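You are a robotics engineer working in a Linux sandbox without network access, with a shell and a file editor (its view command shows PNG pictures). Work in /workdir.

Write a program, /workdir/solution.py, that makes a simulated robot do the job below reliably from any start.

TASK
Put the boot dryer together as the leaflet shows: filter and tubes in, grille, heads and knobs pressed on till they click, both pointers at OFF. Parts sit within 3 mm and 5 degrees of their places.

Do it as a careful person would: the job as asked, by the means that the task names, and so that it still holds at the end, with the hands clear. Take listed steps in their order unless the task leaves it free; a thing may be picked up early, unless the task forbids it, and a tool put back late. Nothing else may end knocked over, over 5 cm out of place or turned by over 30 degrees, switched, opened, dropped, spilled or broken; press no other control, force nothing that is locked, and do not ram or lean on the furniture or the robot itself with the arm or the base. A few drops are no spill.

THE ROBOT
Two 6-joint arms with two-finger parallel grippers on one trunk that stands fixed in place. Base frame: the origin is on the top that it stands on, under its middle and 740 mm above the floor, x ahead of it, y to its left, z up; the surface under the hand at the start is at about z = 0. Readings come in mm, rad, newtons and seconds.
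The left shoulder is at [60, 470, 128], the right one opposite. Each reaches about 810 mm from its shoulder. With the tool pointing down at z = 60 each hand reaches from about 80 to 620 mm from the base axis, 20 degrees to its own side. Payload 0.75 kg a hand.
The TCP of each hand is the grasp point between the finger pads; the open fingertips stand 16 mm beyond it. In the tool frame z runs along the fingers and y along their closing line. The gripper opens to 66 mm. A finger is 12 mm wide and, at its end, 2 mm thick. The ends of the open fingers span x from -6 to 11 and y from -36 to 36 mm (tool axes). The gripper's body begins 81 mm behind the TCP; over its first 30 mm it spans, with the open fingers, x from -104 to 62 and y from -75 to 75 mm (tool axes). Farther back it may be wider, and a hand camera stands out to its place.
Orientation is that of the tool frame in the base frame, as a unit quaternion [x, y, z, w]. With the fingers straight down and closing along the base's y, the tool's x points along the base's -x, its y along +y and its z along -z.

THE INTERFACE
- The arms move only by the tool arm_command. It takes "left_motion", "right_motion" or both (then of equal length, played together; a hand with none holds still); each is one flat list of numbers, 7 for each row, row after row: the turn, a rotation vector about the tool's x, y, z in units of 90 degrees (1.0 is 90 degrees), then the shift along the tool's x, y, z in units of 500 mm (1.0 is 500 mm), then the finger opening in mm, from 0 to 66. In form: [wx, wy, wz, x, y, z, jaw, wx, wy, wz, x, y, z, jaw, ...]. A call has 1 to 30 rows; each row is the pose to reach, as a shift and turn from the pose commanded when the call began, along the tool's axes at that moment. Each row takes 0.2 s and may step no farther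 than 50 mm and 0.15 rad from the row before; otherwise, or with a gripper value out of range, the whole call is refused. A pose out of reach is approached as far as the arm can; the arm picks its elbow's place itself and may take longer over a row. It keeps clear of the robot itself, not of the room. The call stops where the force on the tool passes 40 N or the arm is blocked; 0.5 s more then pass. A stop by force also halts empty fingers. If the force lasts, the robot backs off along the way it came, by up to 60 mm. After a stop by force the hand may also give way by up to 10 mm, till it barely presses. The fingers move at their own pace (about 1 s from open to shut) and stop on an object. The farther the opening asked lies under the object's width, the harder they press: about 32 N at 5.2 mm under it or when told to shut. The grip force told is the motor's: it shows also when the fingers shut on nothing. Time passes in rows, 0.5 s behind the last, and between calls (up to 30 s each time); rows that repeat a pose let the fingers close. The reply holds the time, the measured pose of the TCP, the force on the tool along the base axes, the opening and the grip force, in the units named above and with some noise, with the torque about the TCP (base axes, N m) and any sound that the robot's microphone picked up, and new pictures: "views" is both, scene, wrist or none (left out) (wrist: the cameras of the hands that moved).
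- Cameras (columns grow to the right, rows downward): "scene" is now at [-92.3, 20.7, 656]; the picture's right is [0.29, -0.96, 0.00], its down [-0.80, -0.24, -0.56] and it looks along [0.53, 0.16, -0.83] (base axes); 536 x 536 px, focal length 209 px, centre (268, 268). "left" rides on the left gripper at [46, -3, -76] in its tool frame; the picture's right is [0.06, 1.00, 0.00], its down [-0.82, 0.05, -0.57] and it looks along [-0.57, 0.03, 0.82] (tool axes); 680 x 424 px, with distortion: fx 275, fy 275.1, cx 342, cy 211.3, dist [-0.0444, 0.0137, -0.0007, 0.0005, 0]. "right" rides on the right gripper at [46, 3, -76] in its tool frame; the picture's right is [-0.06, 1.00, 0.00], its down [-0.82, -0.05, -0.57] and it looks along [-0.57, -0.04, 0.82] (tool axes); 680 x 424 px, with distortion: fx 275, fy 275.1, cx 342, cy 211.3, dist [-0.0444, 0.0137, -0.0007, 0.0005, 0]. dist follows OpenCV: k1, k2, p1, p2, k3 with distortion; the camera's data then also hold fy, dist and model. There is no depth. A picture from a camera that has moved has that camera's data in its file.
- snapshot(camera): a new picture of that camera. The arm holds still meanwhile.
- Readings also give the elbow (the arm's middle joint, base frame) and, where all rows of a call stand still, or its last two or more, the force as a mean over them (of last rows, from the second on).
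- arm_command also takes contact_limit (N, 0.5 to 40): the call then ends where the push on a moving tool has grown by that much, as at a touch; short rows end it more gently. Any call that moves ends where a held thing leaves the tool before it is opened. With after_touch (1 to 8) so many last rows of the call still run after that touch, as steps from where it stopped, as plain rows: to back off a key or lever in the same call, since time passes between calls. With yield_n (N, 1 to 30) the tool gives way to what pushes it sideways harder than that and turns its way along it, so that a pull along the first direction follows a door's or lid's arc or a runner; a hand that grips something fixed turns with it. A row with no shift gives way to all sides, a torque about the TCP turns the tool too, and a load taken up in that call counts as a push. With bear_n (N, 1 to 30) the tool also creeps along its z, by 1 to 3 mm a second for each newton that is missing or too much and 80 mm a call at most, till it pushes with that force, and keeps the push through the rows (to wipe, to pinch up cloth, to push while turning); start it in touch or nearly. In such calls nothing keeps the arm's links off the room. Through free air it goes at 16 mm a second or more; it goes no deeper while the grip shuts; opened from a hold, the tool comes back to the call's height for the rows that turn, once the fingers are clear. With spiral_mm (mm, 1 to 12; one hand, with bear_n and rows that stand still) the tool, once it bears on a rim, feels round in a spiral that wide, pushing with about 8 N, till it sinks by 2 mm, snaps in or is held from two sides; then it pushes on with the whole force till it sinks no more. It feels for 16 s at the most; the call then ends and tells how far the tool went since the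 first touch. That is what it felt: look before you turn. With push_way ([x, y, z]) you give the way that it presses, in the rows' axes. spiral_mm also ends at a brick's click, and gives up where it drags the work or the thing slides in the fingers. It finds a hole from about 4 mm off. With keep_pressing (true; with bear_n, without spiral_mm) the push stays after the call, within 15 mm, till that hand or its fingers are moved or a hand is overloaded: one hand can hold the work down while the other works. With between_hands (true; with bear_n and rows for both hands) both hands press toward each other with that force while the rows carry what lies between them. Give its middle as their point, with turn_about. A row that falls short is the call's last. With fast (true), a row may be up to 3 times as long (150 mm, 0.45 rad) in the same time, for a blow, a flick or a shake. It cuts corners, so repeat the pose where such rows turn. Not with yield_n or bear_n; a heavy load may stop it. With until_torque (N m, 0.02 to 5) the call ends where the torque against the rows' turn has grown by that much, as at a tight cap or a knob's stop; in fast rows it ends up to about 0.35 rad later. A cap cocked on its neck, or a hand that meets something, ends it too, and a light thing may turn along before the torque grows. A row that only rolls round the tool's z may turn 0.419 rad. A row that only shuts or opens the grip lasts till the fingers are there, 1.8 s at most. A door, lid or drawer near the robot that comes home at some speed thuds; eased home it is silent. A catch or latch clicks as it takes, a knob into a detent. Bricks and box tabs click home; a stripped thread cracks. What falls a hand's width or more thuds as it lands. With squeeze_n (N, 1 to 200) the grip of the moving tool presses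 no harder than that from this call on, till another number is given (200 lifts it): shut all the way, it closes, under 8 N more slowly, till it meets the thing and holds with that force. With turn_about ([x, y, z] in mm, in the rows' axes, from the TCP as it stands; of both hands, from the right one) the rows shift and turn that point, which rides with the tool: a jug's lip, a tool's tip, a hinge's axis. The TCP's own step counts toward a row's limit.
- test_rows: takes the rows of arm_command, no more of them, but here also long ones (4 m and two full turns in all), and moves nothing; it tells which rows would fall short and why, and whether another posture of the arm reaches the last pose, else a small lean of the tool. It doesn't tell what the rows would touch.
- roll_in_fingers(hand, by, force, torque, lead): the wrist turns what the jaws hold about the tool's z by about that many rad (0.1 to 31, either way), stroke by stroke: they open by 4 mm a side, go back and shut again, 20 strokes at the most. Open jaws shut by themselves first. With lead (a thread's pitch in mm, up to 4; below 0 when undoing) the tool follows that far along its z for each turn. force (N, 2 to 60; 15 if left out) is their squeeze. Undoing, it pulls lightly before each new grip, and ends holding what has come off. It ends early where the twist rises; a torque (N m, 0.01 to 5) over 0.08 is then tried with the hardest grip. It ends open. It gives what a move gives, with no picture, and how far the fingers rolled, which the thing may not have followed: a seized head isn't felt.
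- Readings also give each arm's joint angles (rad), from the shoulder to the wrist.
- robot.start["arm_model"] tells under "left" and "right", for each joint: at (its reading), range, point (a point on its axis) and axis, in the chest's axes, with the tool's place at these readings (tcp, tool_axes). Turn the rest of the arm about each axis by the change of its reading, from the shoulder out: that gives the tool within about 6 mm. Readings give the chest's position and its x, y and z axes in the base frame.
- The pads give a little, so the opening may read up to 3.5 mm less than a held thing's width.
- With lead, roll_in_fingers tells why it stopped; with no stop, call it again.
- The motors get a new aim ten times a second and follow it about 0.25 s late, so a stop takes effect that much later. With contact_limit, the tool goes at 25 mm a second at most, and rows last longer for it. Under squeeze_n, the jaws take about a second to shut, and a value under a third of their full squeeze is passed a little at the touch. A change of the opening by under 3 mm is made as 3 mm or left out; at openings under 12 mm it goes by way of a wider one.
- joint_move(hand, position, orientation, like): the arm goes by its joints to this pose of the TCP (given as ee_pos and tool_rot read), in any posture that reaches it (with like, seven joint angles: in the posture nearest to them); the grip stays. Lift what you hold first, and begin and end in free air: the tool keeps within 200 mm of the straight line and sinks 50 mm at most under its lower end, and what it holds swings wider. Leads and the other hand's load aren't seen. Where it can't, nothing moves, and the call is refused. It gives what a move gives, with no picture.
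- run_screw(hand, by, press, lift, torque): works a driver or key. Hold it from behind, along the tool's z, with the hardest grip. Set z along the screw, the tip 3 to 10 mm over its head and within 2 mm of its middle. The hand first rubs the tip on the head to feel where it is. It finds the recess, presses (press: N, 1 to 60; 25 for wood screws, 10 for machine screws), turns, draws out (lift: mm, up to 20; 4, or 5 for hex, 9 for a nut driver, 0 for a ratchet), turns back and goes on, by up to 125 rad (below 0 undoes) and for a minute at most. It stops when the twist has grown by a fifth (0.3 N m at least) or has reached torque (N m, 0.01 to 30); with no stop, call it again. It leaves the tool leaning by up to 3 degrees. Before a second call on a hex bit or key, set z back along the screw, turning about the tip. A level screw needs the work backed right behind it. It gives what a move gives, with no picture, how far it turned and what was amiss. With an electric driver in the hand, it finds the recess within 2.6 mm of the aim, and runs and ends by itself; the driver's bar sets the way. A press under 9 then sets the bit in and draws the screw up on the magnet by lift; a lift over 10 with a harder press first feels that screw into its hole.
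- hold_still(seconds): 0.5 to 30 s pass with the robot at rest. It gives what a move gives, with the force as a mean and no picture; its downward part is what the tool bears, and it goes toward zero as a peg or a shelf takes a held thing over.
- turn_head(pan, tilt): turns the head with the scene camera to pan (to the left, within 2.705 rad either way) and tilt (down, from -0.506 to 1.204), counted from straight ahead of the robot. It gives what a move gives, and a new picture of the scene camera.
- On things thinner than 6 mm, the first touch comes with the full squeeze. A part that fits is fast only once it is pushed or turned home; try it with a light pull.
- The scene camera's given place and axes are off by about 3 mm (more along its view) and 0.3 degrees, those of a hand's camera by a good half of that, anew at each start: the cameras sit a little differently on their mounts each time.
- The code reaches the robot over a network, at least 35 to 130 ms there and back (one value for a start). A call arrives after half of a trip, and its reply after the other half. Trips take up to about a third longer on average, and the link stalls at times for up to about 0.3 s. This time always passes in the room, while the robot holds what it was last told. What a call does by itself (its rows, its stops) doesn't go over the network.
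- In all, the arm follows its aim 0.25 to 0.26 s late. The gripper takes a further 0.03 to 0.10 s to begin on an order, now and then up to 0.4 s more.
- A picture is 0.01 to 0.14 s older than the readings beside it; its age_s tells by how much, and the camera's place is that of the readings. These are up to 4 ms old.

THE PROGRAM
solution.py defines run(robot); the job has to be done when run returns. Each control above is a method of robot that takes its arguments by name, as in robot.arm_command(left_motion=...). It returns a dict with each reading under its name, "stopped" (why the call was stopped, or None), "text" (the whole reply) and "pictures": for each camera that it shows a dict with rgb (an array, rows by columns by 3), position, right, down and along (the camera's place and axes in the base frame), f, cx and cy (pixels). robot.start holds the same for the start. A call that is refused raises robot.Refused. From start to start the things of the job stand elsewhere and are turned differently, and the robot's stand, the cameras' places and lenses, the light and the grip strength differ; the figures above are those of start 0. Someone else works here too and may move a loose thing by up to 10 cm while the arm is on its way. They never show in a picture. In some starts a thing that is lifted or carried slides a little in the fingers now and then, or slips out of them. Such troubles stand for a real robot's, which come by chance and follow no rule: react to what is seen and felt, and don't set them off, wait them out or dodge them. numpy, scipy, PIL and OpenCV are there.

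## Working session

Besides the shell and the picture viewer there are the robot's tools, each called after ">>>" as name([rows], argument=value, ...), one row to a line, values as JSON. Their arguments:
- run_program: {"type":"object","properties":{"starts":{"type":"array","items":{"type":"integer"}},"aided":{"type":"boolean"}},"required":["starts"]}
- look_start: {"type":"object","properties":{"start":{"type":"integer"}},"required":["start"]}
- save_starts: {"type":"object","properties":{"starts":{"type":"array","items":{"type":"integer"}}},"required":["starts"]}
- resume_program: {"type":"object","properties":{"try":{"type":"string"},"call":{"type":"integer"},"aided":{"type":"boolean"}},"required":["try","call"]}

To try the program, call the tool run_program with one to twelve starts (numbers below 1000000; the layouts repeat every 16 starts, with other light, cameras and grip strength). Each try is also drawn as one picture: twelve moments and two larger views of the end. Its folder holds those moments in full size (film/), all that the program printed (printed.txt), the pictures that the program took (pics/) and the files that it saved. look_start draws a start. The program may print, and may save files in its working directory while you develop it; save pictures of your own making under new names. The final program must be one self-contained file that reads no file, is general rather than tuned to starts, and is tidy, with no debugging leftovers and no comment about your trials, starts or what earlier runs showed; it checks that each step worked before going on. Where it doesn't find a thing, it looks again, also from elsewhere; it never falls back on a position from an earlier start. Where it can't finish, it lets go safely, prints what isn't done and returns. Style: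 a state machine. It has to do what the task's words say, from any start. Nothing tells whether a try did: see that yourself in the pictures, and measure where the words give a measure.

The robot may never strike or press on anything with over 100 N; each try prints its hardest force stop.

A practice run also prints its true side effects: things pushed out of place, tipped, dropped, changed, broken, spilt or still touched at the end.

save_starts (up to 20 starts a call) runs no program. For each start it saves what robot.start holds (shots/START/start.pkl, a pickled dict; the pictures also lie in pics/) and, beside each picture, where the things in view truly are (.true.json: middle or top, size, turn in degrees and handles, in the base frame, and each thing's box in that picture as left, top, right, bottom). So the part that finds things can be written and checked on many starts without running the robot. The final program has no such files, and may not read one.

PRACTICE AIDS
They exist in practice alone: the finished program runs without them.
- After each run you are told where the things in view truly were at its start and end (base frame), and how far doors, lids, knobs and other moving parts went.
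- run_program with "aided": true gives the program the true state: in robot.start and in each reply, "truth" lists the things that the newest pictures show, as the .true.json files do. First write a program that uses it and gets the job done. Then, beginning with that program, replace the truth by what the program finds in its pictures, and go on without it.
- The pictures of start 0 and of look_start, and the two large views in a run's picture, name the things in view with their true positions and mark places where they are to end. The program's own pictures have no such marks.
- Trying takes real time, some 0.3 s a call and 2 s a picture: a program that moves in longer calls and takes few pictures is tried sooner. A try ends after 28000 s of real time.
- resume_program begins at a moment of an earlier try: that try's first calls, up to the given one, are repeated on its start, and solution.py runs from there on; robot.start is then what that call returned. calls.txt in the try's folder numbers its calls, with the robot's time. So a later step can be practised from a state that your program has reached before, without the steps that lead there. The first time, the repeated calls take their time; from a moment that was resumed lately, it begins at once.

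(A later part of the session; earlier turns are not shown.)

View /tmp/m.png

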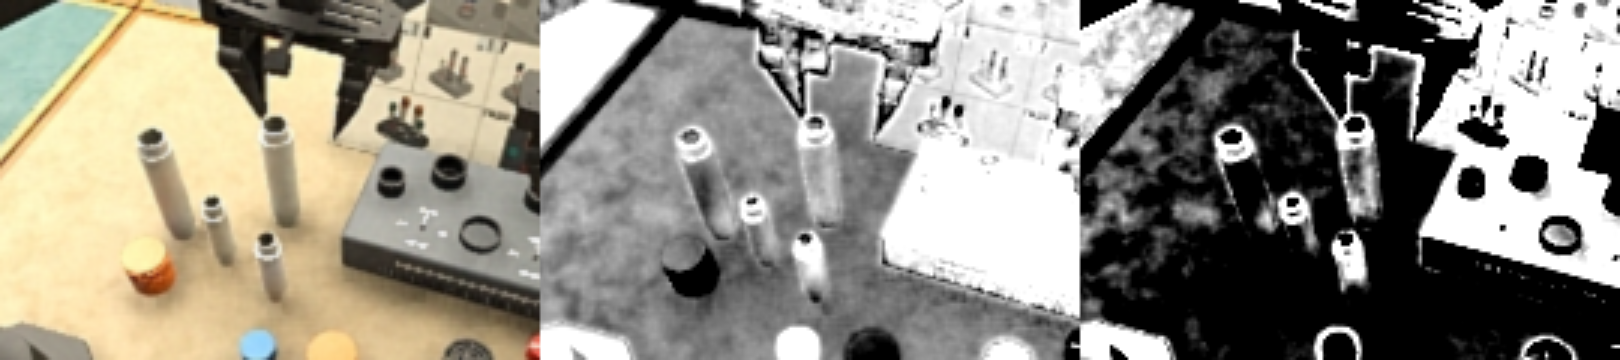

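>>> run_program(starts=[0,1,3,4,5,7,8,11,13,15], aided=true)

```text
start 0: the program ran to its end; ended at 12 s after 3 calls; force stops 0; side effects: none; picture: runs/010_start0/film.png
truly, at the start (base frame, mm): dryer base middle [438.0, 13.0, 44.0], turned -92.0 degrees; air filter middle [209.0, 228.0, 11.0], turned 125.0 degrees; boot tube middle [352.0, 393.0, 83.0], turned 51.0 degrees; boot tube middle [412.0, 269.0, 83.0], turned 98.0 degrees; glove tube middle [326.0, 319.0, 55.0], turned -92.0 degrees; glove tube middle [293.0, 238.0, 55.0], turned -90.0 degrees; filter grille middle [257.0, -7.0, 14.0], turned -120.0 degrees; heat knob middle [304.0, -85.0, 11.0], turned 12.0 degrees; timer knob middle [272.0, -186.0, 11.0], turned -135.0 degrees; boot head middle [211.0, 138.0, 25.0], turned -123.0 degrees; boot head middle [271.0, 396.0, 25.0], turned 120.0 degrees; glove head middle [86.0, -184.0, 23.0], turned 52.0 degrees; glove head middle [125.0, -52.0, 23.0], turned 101.0 degrees; leaflet middle [655.0, 50.0, 133.0], turned -92.0 degrees
truly, at the end (base frame, mm): dryer base middle [438.0, 13.0, 44.0], turned -92.0 degrees; air filter middle [209.0, 228.0, 11.0], turned 125.0 degrees; boot tube middle [352.0, 393.0, 83.0], turned 51.0 degrees; boot tube middle [412.0, 269.0, 83.0], turned 98.0 degrees; glove tube middle [326.0, 319.0, 55.0], turned -92.0 degrees; glove tube middle [293.0, 238.0, 55.0], turned -90.0 degrees; filter grille middle [257.0, -7.0, 14.0], turned -120.0 degrees; heat knob middle [304.0, -85.0, 11.0], turned 12.0 degrees; timer knob middle [272.0, -186.0, 11.0], turned -135.0 degrees; boot head middle [211.0, 138.0, 25.0], turned -123.0 degrees; boot head middle [271.0, 396.0, 25.0], turned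 120.0 degrees; glove head middle [86.0, -184.0, 23.0], turned 52.0 degrees; glove head middle [125.0, -52.0, 23.0], turned 101.0 degrees
left [302.2 183.5 288.4] [ 0.87  0.09  1.26 -0.    1.81  0.87]
right [345.8 -72.2 237.6] [ 0.95  0.54  0.76 -0.    1.87  0.94]

start 1: the program ran to its end; ended at 5 s after 3 calls; force stops 0; side effects: none; picture: runs/010_start1/film.png
truly, at the start (base frame, mm): dryer base middle [260.0, 55.0, 44.0], turned -135.0 degrees; air filter middle [266.0, 369.0, 11.0], turned -117.0 degrees; boot tube middle [366.0, 536.0, 83.0], turned 61.0 degrees; boot tube middle [461.0, 244.0, 83.0], turned 43.0 degrees; glove tube middle [417.0, 341.0, 55.0], turned 66.0 degrees; glove tube middle [365.0, 308.0, 55.0], turned -159.0 degrees; filter grille middle [114.0, 152.0, 14.0], turned -44.0 degrees; heat knob middle [-31.0, 212.0, 11.0], turned -61.0 degrees; timer knob middle [-78.0, 147.0, 11.0], turned -2.0 degrees; boot head middle [185.0, 308.0, 25.0], turned -52.0 degrees; boot head middle [246.0, 496.0, 25.0], turned -4.0 degrees; glove head middle [-59.0, -147.0, 23.0], turned 107.0 degrees; glove head middle [51.0, 252.0, 23.0], turned 26.0 degrees; leaflet middle [531.0, -461.0, 133.0], turned 45.0 degrees
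truly, at the end (base frame, mm): dryer base middle [260.0, 55.0, 44.0], turned -135.0 degrees; air filter middle [266.0, 369.0, 11.0], turned -117.0 degrees; boot tube middle [366.0, 536.0, 83.0], turned 61.0 degrees; boot tube middle [461.0, 244.0, 83.0], turned 43.0 degrees; glove tube middle [417.0, 341.0, 55.0], turned 66.0 degrees; glove tube middle [365.0, 308.0, 55.0], turned -159.0 degrees; filter grille middle [114.0, 152.0, 14.0], turned -44.0 degrees; heat knob middle [-31.0, 212.0, 11.0], turned -61.0 degrees; timer knob middle [-78.0, 147.0, 11.0], turned -2.0 degrees; boot head middle [185.0, 308.0, 25.0], turned -52.0 degrees; boot head middle [246.0, 496.0, 25.0], turned -4.0 degrees; glove head middle [-59.0, -147.0, 23.0], turned 107.0 degrees; glove head middle [51.0, 252.0, 23.0], turned 26.0 degrees; leaflet middle [531.0, -461.0, 133.0], turned 45.0 degrees
left [310.  409.9 319.3] [ 0.24 -0.29  1.57  0.    1.87  0.24]
right [ 300.9 -470.1  324.9] [ 0.   -0.33  1.59 -0.    1.9   0.  ]

start 3: the program ran to its end; ended at 5 s after 3 calls; force stops 0; side effects: none; picture: runs/010_start3/film.png
truly, at the start (base frame, mm): dryer base middle [409.0, 42.0, 44.0], turned -90.0 degrees; air filter middle [273.0, 184.0, 11.0], turned 108.0 degrees; boot tube middle [197.0, 471.0, 83.0], turned -168.0 degrees; boot tube middle [403.0, 245.0, 83.0], turned -102.0 degrees; glove tube middle [293.0, 434.0, 55.0], turned 82.0 degrees; glove tube middle [366.0, 322.0, 55.0], turned -41.0 degrees; filter grille middle [257.0, 58.0, 14.0], turned 30.0 degrees; heat knob middle [254.0, -43.0, 11.0], turned -75.0 degrees; timer knob middle [202.0, -159.0, 11.0], turned -122.0 degrees; boot head middle [155.0, 211.0, 25.0], turned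 -72.0 degrees; boot head middle [254.0, 303.0, 25.0], turned -47.0 degrees; glove head middle [172.0, -240.0, 23.0], turned -52.0 degrees; glove head middle [160.0, 13.0, 23.0], turned -77.0 degrees; leaflet middle [641.0, 123.0, 133.0], turned -96.0 degrees
truly, at the end (base frame, mm): dryer base middle [409.0, 42.0, 44.0], turned -90.0 degrees; air filter middle [273.0, 184.0, 11.0], turned 108.0 degrees; boot tube middle [197.0, 471.0, 83.0], turned -168.0 degrees; boot tube middle [403.0, 245.0, 83.0], turned -102.0 degrees; glove tube middle [293.0, 434.0, 55.0], turned 82.0 degrees; glove tube middle [366.0, 322.0, 55.0], turned -41.0 degrees; filter grille middle [257.0, 58.0, 14.0], turned 30.0 degrees; heat knob middle [254.0, -43.0, 11.0], turned -75.0 degrees; timer knob middle [202.0, -159.0, 11.0], turned -122.0 degrees; boot head middle [155.0, 211.0, 25.0], turned -72.0 degrees; boot head middle [254.0, 303.0, 25.0], turned -47.0 degrees; glove head middle [172.0, -240.0, 23.0], turned -52.0 degrees; glove head middle [160.0, 13.0, 23.0], turned -77.0 degrees
left [397.  429.1 291. ] [ 0.12 -0.04  1.4  -0.    1.79  0.12]
right [ 396.3 -470.6  284.7] [-0.   -0.05  1.44 -0.    1.77 -0.  ]

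start 4: the program ran to its end; ended at 12 s after 3 calls; force stops 0; side effects: none; picture: runs/010_start4/film.png
truly, at the start (base frame, mm): dryer base middle [432.0, 11.0, 44.0], turned -84.0 degrees; air filter middle [133.0, 246.0, 11.0], turned 25.0 degrees; boot tube middle [294.0, 461.0, 83.0], turned 109.0 degrees; boot tube middle [522.0, 313.0, 83.0], turned 80.0 degrees; glove tube middle [364.0, 336.0, 55.0], turned 16.0 degrees; glove tube middle [287.0, 258.0, 55.0], turned -5.0 degrees; filter grille middle [180.0, 57.0, 14.0], turned -147.0 degrees; heat knob middle [230.0, -156.0, 11.0], turned -29.0 degrees; timer knob middle [230.0, -260.0, 11.0], turned 176.0 degrees; boot head middle [279.0, 168.0, 25.0], turned -91.0 degrees; boot head middle [217.0, 318.0, 25.0], turned 156.0 degrees; glove head middle [49.0, -157.0, 23.0], turned -119.0 degrees; glove head middle [227.0, -31.0, 23.0], turned 169.0 degrees; leaflet middle [658.0, -47.0, 133.0], turned -89.0 degrees
truly, at the end (base frame, mm): dryer base middle [432.0, 11.0, 44.0], turned -84.0 degrees; air filter middle [133.0, 246.0, 11.0], turned 25.0 degrees; boot tube middle [294.0, 461.0, 83.0], turned 109.0 degrees; boot tube middle [522.0, 313.0, 83.0], turned 80.0 degrees; glove tube middle [364.0, 336.0, 55.0], turned 16.0 degrees; glove tube middle [287.0, 258.0, 55.0], turned -5.0 degrees; filter grille middle [180.0, 57.0, 14.0], turned -147.0 degrees; heat knob middle [230.0, -156.0, 11.0], turned -29.0 degrees; timer knob middle [230.0, -260.0, 11.0], turned 176.0 degrees; boot head middle [279.0, 168.0, 25.0], turned -91.0 degrees; boot head middle [217.0, 318.0, 25.0], turned 156.0 degrees; glove head middle [49.0, -157.0, 23.0], turned -119.0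 degrees; glove head middle [227.0, -31.0, 23.0], turned 169.0 degrees
left [351.9 223.8 239.3] [0.7  0.09 1.42 0.   1.65 0.7 ]
right [345.1 -73.7 238.1] [ 0.95  0.53  0.77 -0.    1.86  0.94]

start 5: the program crashed; ended at 0 s after 1 calls; force stops 0; side effects: none; picture: runs/010_start5/film.png
truly, at the start (base frame, mm): dryer base middle [407.0, 2.0, 44.0], turned 92.0 degrees; air filter middle [194.0, 235.0, 11.0], turned -54.0 degrees; boot tube middle [217.0, 364.0, 83.0], turned 97.0 degrees; boot tube middle [406.0, 273.0, 83.0], turned 121.0 degrees; glove tube middle [259.0, 282.0, 55.0], turned 87.0 degrees; glove tube middle [223.0, 150.0, 55.0], turned 145.0 degrees; filter grille middle [241.0, 43.0, 14.0], turned 14.0 degrees; heat knob middle [167.0, -105.0, 11.0], turned -76.0 degrees; timer knob middle [234.0, -127.0, 11.0], turned -162.0 degrees; boot head middle [144.0, -26.0, 25.0], turned -56.0 degrees; boot head middle [101.0, 256.0, 25.0], turned -42.0 degrees; glove head middle [116.0, -216.0, 23.0], turned 177.0 degrees; glove head middle [235.0, -66.0, 23.0], turned 10.0 degrees; leaflet middle [622.0, -57.0, 133.0], turned -88.0 degrees
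truly, at the end (base frame, mm): dryer base middle [407.0, 2.0, 44.0], turned 92.0 degrees; air filter middle [194.0, 235.0, 11.0], turned -54.0 degrees; boot tube middle [217.0, 364.0, 83.0], turned 97.0 degrees; boot tube middle [406.0, 273.0, 83.0], turned 121.0 degrees; glove tube middle [259.0, 282.0, 55.0], turned 87.0 degrees; glove tube middle [223.0, 150.0, 55.0], turned 145.0 degrees; filter grille middle [241.0, 43.0, 14.0], turned 14.0 degrees; heat knob middle [167.0, -105.0, 11.0], turned -76.0 degrees; timer knob middle [234.0, -127.0, 11.0], turned -162.0 degrees; boot head middle [144.0, -26.0, 25.0], turned -56.0 degrees; boot head middle [101.0, 256.0, 25.0], turned -42.0 degrees; glove head middle [116.0, -216.0, 23.0], turned 177.0 degrees; glove head middle [235.0, -66.0, 23.0], turned 10.0 degrees; leaflet middle [622.0, -57.0, 133.0], turned -88.0 degrees
left [311.5 165.8 240.1] [0.88 0.13 1.36 0.   1.66 0.88]
Traceback (most recent call last):
  File "solution.py", line 1095, in run
    try: _run(_R)
         ~~~~^^^^
  File "solution.py", line 1052, in run
    a.travel([np.r_[a.q[0], a.rest[1:]], a.rest])
    ~~~~~~~~^^^^^^^^^^^^^^^^^^^^^^^^^^^^^^^^^^^^^
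  File "solution.py", line 816, in travel
    return self.play(poses)
           ~~~~~~~~~^^^^^^^
  File "solution.py", line 785, in play
    reply = self.robot.arm_command(**{self.side + "_motion": [float(value) for value in rows]}, **options)
  File "solution.py", line 1067, in call
    r = getattr(s._r, name)(**kw); s.n += 1; s.log.append((name, kw, s._strip(r)))
Refused: 66.1 is not a number from 0 to 66

start 7: the program ran to its end; ended at 6 s after 3 calls; force stops 0; side effects: none; picture: runs/010_start7/film.png
truly, at the start (base frame, mm): dryer base middle [253.0, 66.0, 44.0], turned -128.0 degrees; air filter middle [294.0, 334.0, 11.0], turned 39.0 degrees; boot tube middle [543.0, 462.0, 83.0], turned 177.0 degrees; boot tube middle [422.0, 223.0, 83.0], turned -154.0 degrees; glove tube middle [357.0, 264.0, 55.0], turned 74.0 degrees; glove tube middle [363.0, 371.0, 55.0], turned 85.0 degrees; filter grille middle [130.0, 242.0, 14.0], turned -138.0 degrees; heat knob middle [32.0, 93.0, 11.0], turned -176.0 degrees; timer knob middle [-25.0, 202.0, 11.0], turned 143.0 degrees; boot head middle [189.0, 297.0, 25.0], turned -124.0 degrees; boot head middle [350.0, 492.0, 25.0], turned -144.0 degrees; glove head middle [-95.0, 146.0, 23.0], turned -128.0 degrees; glove head middle [52.0, 182.0, 23.0], turned -133.0 degrees; leaflet middle [531.0, -461.0, 133.0], turned 45.0 degrees
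truly, at the end (base frame, mm): dryer base middle [253.0, 66.0, 44.0], turned -128.0 degrees; air filter middle [294.0, 334.0, 11.0], turned 39.0 degrees; boot tube middle [543.0, 462.0, 83.0], turned 177.0 degrees; boot tube middle [422.0, 223.0, 83.0], turned -154.0 degrees; glove tube middle [357.0, 264.0, 55.0], turned 74.0 degrees; glove tube middle [363.0, 371.0, 55.0], turned 85.0 degrees; filter grille middle [130.0, 242.0, 14.0], turned -138.0 degrees; heat knob middle [32.0, 93.0, 11.0], turned -176.0 degrees; timer knob middle [-25.0, 202.0, 11.0], turned 143.0 degrees; boot head middle [189.0, 297.0, 25.0], turned -124.0 degrees; boot head middle [350.0, 492.0, 25.0], turned -144.0 degrees; glove head middle [-95.0, 146.0, 23.0], turned -128.0 degrees; glove head middle [52.0, 182.0, 23.0], turned -133.0 degrees; leaflet middle [531.0, -461.0, 133.0], turned 45.0 degrees
left [264.3 369.7 330.3] [ 0.46 -0.37  1.6  -0.    1.93  0.46]
right [ 301.  -469.7  325.2] [-0.   -0.33  1.59  0.    1.9   0.  ]

start 8: the program crashed; ended at 0 s after 1 calls; force stops 0; side effects: none; picture: runs/010_start8/film.png
truly, at the start (base frame, mm): dryer base middle [372.0, 100.0, 44.0], turned -82.0 degrees; air filter middle [63.0, 226.0, 11.0], turned -128.0 degrees; boot tube middle [258.0, 341.0, 20.0], turned -145.0 degrees; boot tube middle [433.0, 339.0, 83.0], turned 18.0 degrees; glove tube middle [324.0, 438.0, 16.0], turned -67.0 degrees; glove tube middle [364.0, 355.0, 55.0], turned -80.0 degrees; filter grille middle [81.0, 70.0, 14.0], turned -91.0 degrees; heat knob middle [121.0, -49.0, 11.0], turned -71.0 degrees; timer knob middle [215.0, -61.0, 11.0], turned 21.0 degrees; boot head middle [212.0, 236.0, 25.0], turned -80.0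 degrees; boot head middle [215.0, 316.0, 25.0], turned -2.0 degrees; glove head middle [215.0, -221.0, 23.0], turned -143.0 degrees; glove head middle [201.0, 136.0, 23.0], turned 172.0 degrees
truly, at the end (base frame, mm): dryer base middle [372.0, 100.0, 44.0], turned -82.0 degrees; air filter middle [63.0, 226.0, 11.0], turned -128.0 degrees; boot tube middle [258.0, 341.0, 20.0], turned -145.0 degrees; boot tube middle [433.0, 339.0, 83.0], turned 18.0 degrees; glove tube middle [324.0, 438.0, 16.0], turned -67.0 degrees; glove tube middle [364.0, 355.0, 55.0], turned -80.0 degrees; filter grille middle [81.0, 70.0, 14.0], turned -91.0 degrees; heat knob middle [121.0, -49.0, 11.0], turned -71.0 degrees; timer knob middle [215.0, -61.0, 11.0], turned 21.0 degrees; boot head middle [212.0, 236.0, 25.0], turned -80.0 degrees; boot head middle [215.0, 316.0, 25.0], turned -2.0 degrees; glove head middle [215.0, -221.0, 23.0], turned -143.0 degrees; glove head middle [201.0, 136.0, 23.0], turned 172.0 degrees
left [253.3 388.2 327.6] [ 0.4  -0.43  1.65 -0.    1.93  0.4 ]
Traceback (most recent call last):
  File "solution.py", line 1095, in run
    try: _run(_R)
         ~~~~^^^^
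  File "solution.py", line 1052, in run
    a.travel([np.r_[a.q[0], a.rest[1:]], a.rest])
    ~~~~~~~~^^^^^^^^^^^^^^^^^^^^^^^^^^^^^^^^^^^^^
  File "solution.py", line 816, in travel
    return self.play(poses)
           ~~~~~~~~~^^^^^^^
  File "solution.py", line 785, in play
    reply = self.robot.arm_command(**{self.side + "_motion": [float(value) for value in rows]}, **options)
  File "solution.py", line 1067, in call
    r = getattr(s._r, name)(**kw); s.n += 1; s.log.append((name, kw, s._strip(r)))
Refused: 66.1 is not a number from 0 to 66

start 11: the program ran to its end; ended at 11 s after 3 calls; force stops 0; side effects: none; picture: runs/010_start11/film.png
truly, at the start (base frame, mm): dryer base middle [435.0, 41.0, 44.0], turned -100.0 degrees; air filter middle [257.0, 196.0, 11.0], turned -16.0 degrees; boot tube middle [486.0, 402.0, 83.0], turned -114.0 degrees; boot tube middle [397.0, 272.0, 83.0], turned -14.0 degrees; glove tube middle [332.0, 343.0, 55.0], turned -9.0 degrees; glove tube middle [268.0, 310.0, 55.0], turned -44.0 degrees; filter grille middle [264.0, 108.0, 14.0], turned -76.0 degrees; heat knob middle [272.0, -133.0, 11.0], turned -27.0 degrees; timer knob middle [171.0, -140.0, 11.0], turned 95.0 degrees; boot head middle [164.0, 160.0, 25.0], turned -172.0 degrees; boot head middle [88.0, 272.0, 25.0], turned -77.0 degrees; glove head middle [127.0, -63.0, 23.0], turned -115.0 degrees; glove head middle [197.0, -31.0, 23.0], turned -84.0 degrees; leaflet middle [669.0, 61.0, 133.0], turned -89.0 degrees
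truly, at the end (base frame, mm): dryer base middle [435.0, 41.0, 44.0], turned -100.0 degrees; air filter middle [257.0, 196.0, 11.0], turned -16.0 degrees; boot tube middle [486.0, 402.0, 83.0], turned -114.0 degrees; boot tube middle [397.0, 272.0, 83.0], turned -14.0 degrees; glove tube middle [332.0, 343.0, 55.0], turned -9.0 degrees; glove tube middle [268.0, 310.0, 55.0], turned -44.0 degrees; filter grille middle [264.0, 108.0, 14.0], turned -76.0 degrees; heat knob middle [272.0, -133.0, 11.0], turned -27.0 degrees; timer knob middle [171.0, -140.0, 11.0], turned 95.0 degrees; boot head middle [164.0, 160.0, 25.0], turned -172.0 degrees; boot head middle [88.0, 272.0, 25.0], turned -77.0 degrees; glove head middle [127.0, -63.0, 23.0], turned -115.0 degrees; glove head middle [197.0, -31.0, 23.0], turned -84.0 degrees
left [355.9 335.2 306.2] [ 0.43 -0.07  1.39 -0.    1.83  0.43]
right [350.  -50.5 237.8] [ 0.97  0.69  0.49 -0.    1.98  0.96]

start 13: the program ran to its end; ended at 12 s after 4 calls; force stops 0; side effects: none; picture: runs/010_start13/film.png
truly, at the start (base frame, mm): dryer base middle [431.0, 14.0, 44.0], turned -89.0 degrees; air filter middle [199.0, 273.0, 11.0], turned -50.0 degrees; boot tube middle [429.0, 462.0, 83.0], turned -173.0 degrees; boot tube middle [422.0, 335.0, 83.0], turned -27.0 degrees; glove tube middle [291.0, 298.0, 55.0], turned -25.0 degrees; glove tube middle [455.0, 231.0, 55.0], turned -130.0 degrees; filter grille middle [181.0, 90.0, 14.0], turned -15.0 degrees; heat knob middle [216.0, -137.0, 11.0], turned 64.0 degrees; timer knob middle [285.0, -102.0, 11.0], turned -114.0 degrees; boot head middle [283.0, 102.0, 25.0], turned 77.0 degrees; boot head middle [221.0, 374.0, 25.0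], turned -83.0 degrees; glove head middle [227.0, -246.0, 23.0], turned -126.0 degrees; glove head middle [285.0, -19.0, 23.0], turned -126.0 degrees; leaflet middle [664.0, -4.0, 133.0], turned -90.0 degrees
truly, at the end (base frame, mm): dryer base middle [431.0, 14.0, 44.0], turned -89.0 degrees; air filter middle [199.0, 273.0, 11.0], turned -50.0 degrees; boot tube middle [429.0, 462.0, 83.0], turned -173.0 degrees; boot tube middle [422.0, 335.0, 83.0], turned -27.0 degrees; glove tube middle [291.0, 298.0, 55.0], turned -25.0 degrees; glove tube middle [455.0, 231.0, 55.0], turned -130.0 degrees; filter grille middle [181.0, 90.0, 14.0], turned -15.0 degrees; heat knob middle [216.0, -137.0, 11.0], turned 64.0 degrees; timer knob middle [285.0, -102.0, 11.0], turned -114.0 degrees; boot head middle [283.0, 102.0, 25.0], turned 77.0 degrees; boot head middle [221.0, 374.0, 25.0], turned -83.0 degrees; glove head middle [227.0, -246.0, 23.0], turned -126.0 degrees; glove head middle [285.0, -19.0, 23.0], turned -126.0 degrees
left [332.  306.1 265.9] [ 0.54 -0.12  1.59 -0.    1.69  0.54]
right [287.5 -33.9 276.6] [ 1.09  0.76  0.2  -0.    2.2   1.09]

start 15: the program ran to its end; ended at 11 s after 3 calls; force stops 0; side effects: none; picture: runs/010_start15/film.png
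truly, at the start (base frame, mm): dryer base middle [412.0, 18.0, 44.0], turned -90.0 degrees; air filter middle [317.0, 239.0, 11.0], turned -54.0 degrees; boot tube middle [469.0, 414.0, 83.0], turned -72.0 degrees; boot tube middle [470.0, 285.0, 83.0], turned 84.0 degrees; glove tube middle [310.0, 327.0, 55.0], turned 49.0 degrees; glove tube middle [408.0, 250.0, 55.0], turned -84.0 degrees; filter grille middle [261.0, 33.0, 14.0], turned -78.0 degrees; heat knob middle [122.0, 28.0, 11.0], turned 43.0 degrees; timer knob middle [187.0, -72.0, 11.0], turned 17.0 degrees; boot head middle [201.0, 144.0, 25.0], turned -74.0 degrees; boot head middle [73.0, 276.0, 25.0], turned -114.0 degrees; glove head middle [79.0, -169.0, 23.0], turned 164.0 degrees; glove head middle [263.0, -63.0, 23.0], turned -139.0 degrees; leaflet middle [652.0, 142.0, 133.0], turned -87.0 degrees
truly, at the end (base frame, mm): dryer base middle [412.0, 18.0, 44.0], turned -90.0 degrees; air filter middle [317.0, 239.0, 11.0], turned -54.0 degrees; boot tube middle [469.0, 414.0, 83.0], turned -72.0 degrees; boot tube middle [470.0, 285.0, 83.0], turned 84.0 degrees; glove tube middle [310.0, 327.0, 55.0], turned 49.0 degrees; glove tube middle [408.0, 250.0, 55.0], turned -84.0 degrees; filter grille middle [261.0, 33.0, 14.0], turned -78.0 degrees; heat knob middle [122.0, 28.0, 11.0], turned 43.0 degrees; timer knob middle [187.0, -72.0, 11.0], turned 17.0 degrees; boot head middle [201.0, 144.0, 25.0], turned -74.0 degrees; boot head middle [73.0, 276.0, 25.0], turned -114.0 degrees; glove head middle [79.0, -169.0, 23.0], turned 164.0 degrees; glove head middle [263.0, -63.0, 23.0], turned -139.0 degrees
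left [379.  312.5 239.6] [ 0.46 -0.    1.54 -0.    1.62  0.46]
right [339.8 -95.  238. ] [ 0.93  0.42  0.95 -0.    1.79  0.92]
```

```bash
cd /workdir && ls -la . src dev runs && wc -l src/*.py dev/*.py && cat dev/build.sh
```

```text
.:
total 92
drwxr-xr-x  8 agent agent  4096 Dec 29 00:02 .
drwxr-xr-x 22 root  root   4096 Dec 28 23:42 ..
drwxr-xr-x  2 agent agent  4096 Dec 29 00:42 dev
drwxr-xr-x  2 agent agent  4096 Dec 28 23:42 pics
drwxr-xr-x 20 agent agent  4096 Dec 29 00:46 runs
drwxr-xr-x 38 agent agent  4096 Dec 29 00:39 shots
-rw-r--r--  1 agent agent 53691 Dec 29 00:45 solution.py
drwxr-xr-x  2 agent agent  4096 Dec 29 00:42 src
drwxr-xr-x  3 agent agent  4096 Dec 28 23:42 start0

dev:
total 84
drwxr-xr-x 2 agent agent 4096 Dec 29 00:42 .
drwxr-xr-x 8 agent agent 4096 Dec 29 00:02 ..
-rwxr-xr-x 1 agent agent  182 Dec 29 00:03 build.sh
-rw-r--r-- 1 agent agent 2765 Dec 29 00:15 debug.py
-rw-r--r-- 1 agent agent  897 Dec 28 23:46 e1.py
-rw-r--r-- 1 agent agent 2233 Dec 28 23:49 e2.py
-rw-r--r-- 1 agent agent 3992 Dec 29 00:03 e3.py
-rw-r--r-- 1 agent agent 8713 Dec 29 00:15 e4.py
-rw-r--r-- 1 agent agent 1672 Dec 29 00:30 e5.py
-rw-r--r-- 1 agent agent  312 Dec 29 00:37 e6.py
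-rw-r--r-- 1 agent agent 6959 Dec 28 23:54 geo.py
-rw-r--r-- 1 agent agent 2611 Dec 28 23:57 geo2.py
-rw-r--r-- 1 agent agent 1972 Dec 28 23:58 kin.py
-rw-r--r-- 1 agent agent 2093 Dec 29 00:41 load.py
-rw-r--r-- 1 agent agent  888 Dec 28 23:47 mont.py
-rw-r--r-- 1 agent agent 1975 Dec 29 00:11 shapefit.py
-rw-r--r-- 1 agent agent 2889 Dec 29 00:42 surveytest.py
-rw-r--r-- 1 agent agent 3716 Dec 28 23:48 xlib.py

runs:
total 80
drwxr-xr-x 20 agent agent 4096 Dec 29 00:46 .
drwxr-xr-x  8 agent agent 4096 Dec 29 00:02 ..
drwxr-xr-x  3 agent agent 4096 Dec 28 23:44 002_start1
drwxr-xr-x  4 agent agent 4096 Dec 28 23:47 003_start3
drwxr-xr-x  4 agent agent 4096 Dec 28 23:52 004_start12
drwxr-xr-x  4 agent agent 4096 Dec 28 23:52 004_start3
drwxr-xr-x  5 agent agent 4096 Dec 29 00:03 005_start12
drwxr-xr-x  5 agent agent 4096 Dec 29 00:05 006_start12
drwxr-xr-x  5 agent agent 4096 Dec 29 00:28 007_start12
drwxr-xr-x  4 agent agent 4096 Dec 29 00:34 008_start12
drwxr-xr-x  4 agent agent 4096 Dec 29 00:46 010_start0
drwxr-xr-x  4 agent agent 4096 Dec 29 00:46 010_start1
drwxr-xr-x  4 agent agent 4096 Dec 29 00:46 010_start11
drwxr-xr-x  4 agent agent 4096 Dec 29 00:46 010_start13
drwxr-xr-x  4 agent agent 4096 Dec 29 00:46 010_start15
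drwxr-xr-x  4 agent agent 4096 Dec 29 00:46 010_start3
drwxr-xr-x  4 agent agent 4096 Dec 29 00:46 010_start4
drwxr-xr-x  4 agent agent 4096 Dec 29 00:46 010_start5
drwxr-xr-x  4 agent agent 4096 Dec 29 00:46 010_start7
drwxr-xr-x  4 agent agent 4096 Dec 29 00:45 010_start8

src:
total 72
drwxr-xr-x 2 agent agent  4096 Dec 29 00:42 .
drwxr-xr-x 8 agent agent  4096 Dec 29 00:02 ..
-rw-r--r-- 1 agent agent  5377 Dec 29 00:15 a_geometry.py
-rw-r--r-- 1 agent agent  5122 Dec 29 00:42 b_shapes.py
-rw-r--r-- 1 agent agent 10932 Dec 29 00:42 c_vision.py
-rw-r--r-- 1 agent agent 10509 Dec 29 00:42 d_finding.py
-rw-r--r-- 1 agent agent  8198 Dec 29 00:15 e_arm.py
-rw-r--r-- 1 agent agent 10476 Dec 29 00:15 f_plan.py
  150 src/a_geometry.py
  118 src/b_shapes.py
  221 src/c_vision.py
  180 src/d_finding.py
  179 src/e_arm.py
  197 src/f_plan.py
   43 dev/debug.py
   17 dev/e1.py
   43 dev/e2.py
   60 dev/e3.py
  119 dev/e4.py
   29 dev/e5.py
    8 dev/e6.py
  106 dev/geo.py
   40 dev/geo2.py
   29 dev/kin.py
   34 dev/load.py
   18 dev/mont.py
   32 dev/shapefit.py
   37 dev/surveytest.py
   62 dev/xlib.py
 1722 total
#!/bin/bash
# build.sh [dev|final]
cd /workdir
if [ "$1" = final ]; then cat src/*.py > solution.py; else cat src/*.py $2 dev/debug.py > solution.py; fi
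python3 -c "import solution"
```

```bash
cd /workdir && cat src/a_geometry.py src/b_shapes.py
```

```text
"""Puts the boot dryer together in the leaflet's order, guided by the head camera and the two hand cameras.

Lengths are in mm and angles in rad. A pose is a 4x4 matrix; a twist is a shift followed by a rotation vector.
"""
import math
from dataclasses import dataclass, field

import cv2
import numpy as np
from scipy.spatial.transform import Rotation

DEG = math.pi / 180
UP = np.array([0.0, 0.0, 1.0])


# ---------------------------------------------------------------- poses

def make_pose(rotation=None, position=None):
    pose = np.eye(4)
    if rotation is not None:
        pose[:3, :3] = rotation
    if position is not None:
        pose[:3, 3] = position
    return pose


def shift(x=0.0, y=0.0, z=0.0):
    return make_pose(position=(x, y, z))


def spin(axis, angle):
    """Poses that turn about the axis 0, 1 or 2; the angle may be an array."""
    angle = np.asarray(angle, float)
    pose = np.broadcast_to(np.eye(4), angle.shape + (4, 4)).copy()
    i, j = (axis + 1) % 3, (axis + 2) % 3
    pose[..., i, i] = pose[..., j, j] = np.cos(angle)
    pose[..., j, i] = np.sin(angle)
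    pose[..., i, j] = -np.sin(angle)
    return pose


inverse = np.linalg.inv


def from_twist(twist):
    return make_pose(cv2.Rodrigues(np.array(twist[3:], float))[0], twist[:3])


def to_twist(pose):
    return np.r_[pose[:3, 3], Rotation.from_matrix(pose[:3, :3]).as_rotvec()]


def apply(pose, points):
    return np.asarray(points) @ pose[:3, :3].T + pose[:3, 3]


def moved(pose, offset):
    result = pose.copy()
    result[..., :3, 3] += offset
    return result


def blend(start, end, share):
    return start @ from_twist(to_twist(inverse(start) @ end) * share)


def unit(vectors):
    return vectors / np.maximum(np.linalg.norm(vectors, axis=-1, keepdims=True), 1e-9)


def wrap(angle):
    return (angle + math.pi) % (2 * math.pi) - math.pi


def heading(pose):
    return math.atan2(pose[1, 0], pose[0, 0])


def lean(pose):
    return math.acos(min(1.0, max(-1.0, pose[2, 2])))


def spread(*sigmas):
    return np.diag(np.square(sigmas))


def carried_over(covariance, frame):
    """The covariance of a twist, given in a frame, as it reads in the frame's parent."""
    adjoint = np.kron(np.eye(2), frame[:3, :3])
    adjoint[:3, 3:] = np.cross(frame[:3, 3], frame[:3, :3].T).T
    return adjoint @ covariance @ adjoint.T


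# ---------------------------------------------------------------- arm kinematics

class Kinematics:
    """One six-joint arm. Every method also takes stacks of joint vectors or poses."""

    LOW = np.array([-2.9, -1.65, 0.48, -2.3, 0.3, -2.85])
    HIGH = np.array([2.9, 1.13, 2.8, 2.3, 2.08, 2.85])

    def __init__(self, model, chest):
        points = np.array(model["point"]) + chest
        self.shoulder = points[1]
        self.sense = float(np.sign(model["axis"][0][2]))
        upper = points[3] - points[1]
        self.upper = np.linalg.norm(upper)
        self.fore = np.linalg.norm(points[5] - points[3])
        self.hand = np.linalg.norm(np.array(model["tcp"]) + chest - points[5])
        waist = self.sense * model["at"][0]
        self.crank = math.atan2(upper @ (math.cos(waist), math.sin(waist), 0), upper[2]) - model["at"][1]

    def frames(self, q):
        """The frames at the elbow, the wrist and the tool."""
        q = np.asarray(q)
        elbow = (shift(*self.shoulder) @ spin(2, self.sense * q[..., 0]) @ spin(1, q[..., 1] + self.crank)
                 @ shift(z=self.upper) @ spin(1, q[..., 2] - self.crank))
        wrist = elbow @ shift(z=self.fore) @ spin(2, self.sense * q[..., 3]) @ spin(1, q[..., 4])
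        return elbow, wrist, wrist @ shift(z=self.hand) @ spin(2, self.sense * q[..., 5])

    def forward(self, q):
        return self.frames(q)[2]

    def solve(self, pose):
        """The joint angles for a tool pose; out of reach, the elbow comes out straight."""
        reach = pose[..., :3, 3] - self.hand * pose[..., :3, 2] - self.shoulder
        cosine = ((reach ** 2).sum(-1) - self.upper ** 2 - self.fore ** 2) / (2 * self.upper * self.fore)
        bend = np.arccos(np.clip(cosine, -1, 1))
        waist = np.arctan2(reach[..., 1], reach[..., 0])
        pitch = (np.arctan2(np.hypot(reach[..., 0], reach[..., 1]), reach[..., 2])
                 - np.arctan2(self.fore * np.sin(bend), self.upper + self.fore * np.cos(bend)))
        rest = spin(1, -pitch - bend) @ spin(2, -waist) @ pose
        return np.stack([self.sense * waist, pitch - self.crank, bend + self.crank,
                         self.sense * np.arctan2(rest[..., 1, 2], rest[..., 0, 2]),
                         np.arccos(np.clip(rest[..., 2, 2], -1, 1)),
                         self.sense * np.arctan2(rest[..., 2, 1], -rest[..., 2, 0])], -1)

    def margin(self, q):
        """How far the joints are from the limits that the plans keep to."""
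        return np.minimum(q - self.LOW, self.HIGH - q).min(-1)

    def gravity(self, q):
        """The relative load of the arm's weight on the shoulder, the elbow and the first two wrist joints."""
        elbow, wrist, tool = self.frames(q)
        hand = np.cross(tool[:3, 2], -UP)
        at_elbow = np.cross(wrist[:3, 3] - elbow[:3, 3], -UP) @ elbow[:3, 1] / self.fore
        at_shoulder = np.hypot(*(wrist[:2, 3] - self.shoulder[:2])) / 400
        return np.array([at_shoulder, at_elbow, self.sense * hand @ elbow[:3, 2], hand @ wrist[:3, 1]])


# ---------------------------------------------------------------- the things of the job

@dataclass(frozen=True)
class Kind:
    """A round part. Its profile lists the corners (radius, z) of its outer wall from the bottom up."""
    name: str
    colour: str
    profile: tuple
    grips: tuple
    bore: float = 0.0
    clicks: bool = False
    pointer: bool = False

    @property
    def radius(self):
        return max(radius for radius, _ in self.profile)

    @property
    def height(self):
        return self.profile[-1][1]

    @property
    def solids(self):
        """The upright cylinders (x, y, radius, bottom, top) that fill the part."""
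        return [(0.0, 0.0, min(below, above), bottom, top)
                for (below, bottom), (above, top) in zip(self.profile, self.profile[1:]) if top > bottom]

    def edges(self, eye):
        pieces = [circle(0, 0, radius, z) for radius, z in self.profile]
        pieces += [flanks(*solid, eye) for solid in self.solids]
        if self.bore:
            pieces.append(circle(0, 0, self.bore, self.height))
        return np.vstack(pieces)


def circle(x, y, radius, z, count=64):
    """Edge samples of a level circle. A row holds a point, its tangent and the way to the brighter side, if known."""
    angle = np.linspace(0, 2 * math.pi, count, endpoint=False)
    out = np.c_[np.cos(angle), np.sin(angle), np.zeros(count)]
    return np.c_[out * radius + (x, y, z), np.cross(UP, out), np.zeros((count, 3))]


def flanks(x, y, radius, bottom, top, eye, dark=False):
    """Edge samples of the two lines that outline an upright cylinder from the eye."""
    bearing = math.atan2(eye[1] - y, eye[0] - x)
    opening = math.acos(min(1.0, radius / max(math.hypot(eye[0] - x, eye[1] - y), 1e-6)))
    heights = np.arange(bottom + 2, top - 1, 2.0 if top - bottom < 60 else 3.0) if opening > 0.5 else []
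    rows = []
    for angle in (bearing - opening, bearing + opening):
        c, s = math.cos(angle), math.sin(angle)
        rows += [(x + radius * c, y + radius * s, z, 0, 0, 1, c * dark, s * dark, 0) for z in heights]
    return np.reshape(rows, (-1, 9))


KNOB = ((16, 0), (16, 19.3), (14.8, 20.5))
FILTER = Kind("air filter", "blue", ((21, 0), (21, 20.5), (19.6, 22)), (8,))
GRILLE = Kind("filter grille", "black", ((29, 0), (29, 27)), (7,), clicks=True)
HEAT_KNOB = Kind("heat knob", "red", KNOB, (5,), clicks=True, pointer=True)
TIMER_KNOB = Kind("timer knob", "white", KNOB, (5,), clicks=True, pointer=True)
GLOVE_TUBE = Kind("glove tube", "white",
                  ((12.8, 0), (12.8, 20.5), (15.5, 20.5), (15.5, 94.4), (11.5, 94.4), (11.5, 108.5), (10.3, 110)),
                  (50, 68), bore=9)
BOOT_TUBE = Kind("boot tube", "white",
                 ((17.3, 0), (17.3, 20.5), (20, 20.5), (20, 149.2), (16, 149.2), (16, 163.5), (14.8, 165)),
                 (100, 122), bore=13.6)
GLOVE_HEAD = Kind("glove head", "teal", ((21, 0), (21, 46)), (14,), clicks=True)
BOOT_HEAD = Kind("boot head", "orange", ((27, 0), (27, 50)), (16,), clicks=True)


class Housing:
    """The dryer's base. Its x runs to the right and its y to the back, where the pointers' OFF lies."""
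    name = "dryer base"
    LOW, HIGH = np.array([-160.0, -90.0, 0.0]), np.array([160.0, 86.0, 66.0])
    DECK = 66.0
    COLLARS = ((-60, 43, 22.5, 18.5, 88), (60, 43, 22.5, 18.5, 88), (-124, 3, 18, 14, 88), (124, 3, 18, 14, 88),
               (0, -38, 25, 22.5, 78))
    SHAFTS = [(-68, -48, 3, 66, 81), (68, -48, 3, 66, 81)]
    solids = [(x, y, outer, 66.0, top) for x, y, outer, _, top in COLLARS]

    def edges(self, eye):
        pieces = []
        for x, y, outer, inner, top in self.COLLARS:
            rim, foot, mouth = circle(x, y, outer, top, 48), circle(x, y, outer, self.DECK, 48), \
                circle(x, y, inner, top, 48)
            out = np.cross(rim[:, 3:6], UP)
            rim[:, 6:], foot[:, 6:], mouth[:, 6:] = UP, -UP, out
            near = (unit(eye - rim[:, :3]) * out).sum(1) > 0.12
            dark_inside = ((unit(eye - mouth[:, :3]) * out).sum(1) < -0.12) | (top > 80)
            pieces += [rim[near], foot[near], mouth[dark_inside], flanks(x, y, outer, self.DECK, top, eye, dark=True)]
        return np.vstack(pieces)


class Leaflet:
    """The leaflet's stand: a sheet that leans back along y from its lower edge, with props behind it."""
    name = "leaflet"
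    HALF_WIDTH, DEPTH, HEIGHT, SLANT = 210.0, 193.0, 265.0, 30 * DEG
    solids = []

    def sheet(self, across, up):
        """Points of the sheet, by their distances from its middle line and from its lower edge."""
        return np.array([(x, way * math.sin(self.SLANT), way * math.cos(self.SLANT)) for x in across for way in up])

    def distance(self, points):
        half = np.array([self.HALF_WIDTH, self.DEPTH / 2, self.HEIGHT / 2])
        before = points[..., 2] * math.sin(self.SLANT) - points[..., 1] * math.cos(self.SLANT)
        return np.maximum(before, box_distance(np.abs(points - half * (0, 1, 1)) - half))


HOUSING, LEAFLET = Housing(), Leaflet()


@dataclass(eq=False)
class Thing:
    kind: object
    pose: np.ndarray
    aimed: bool = False
```

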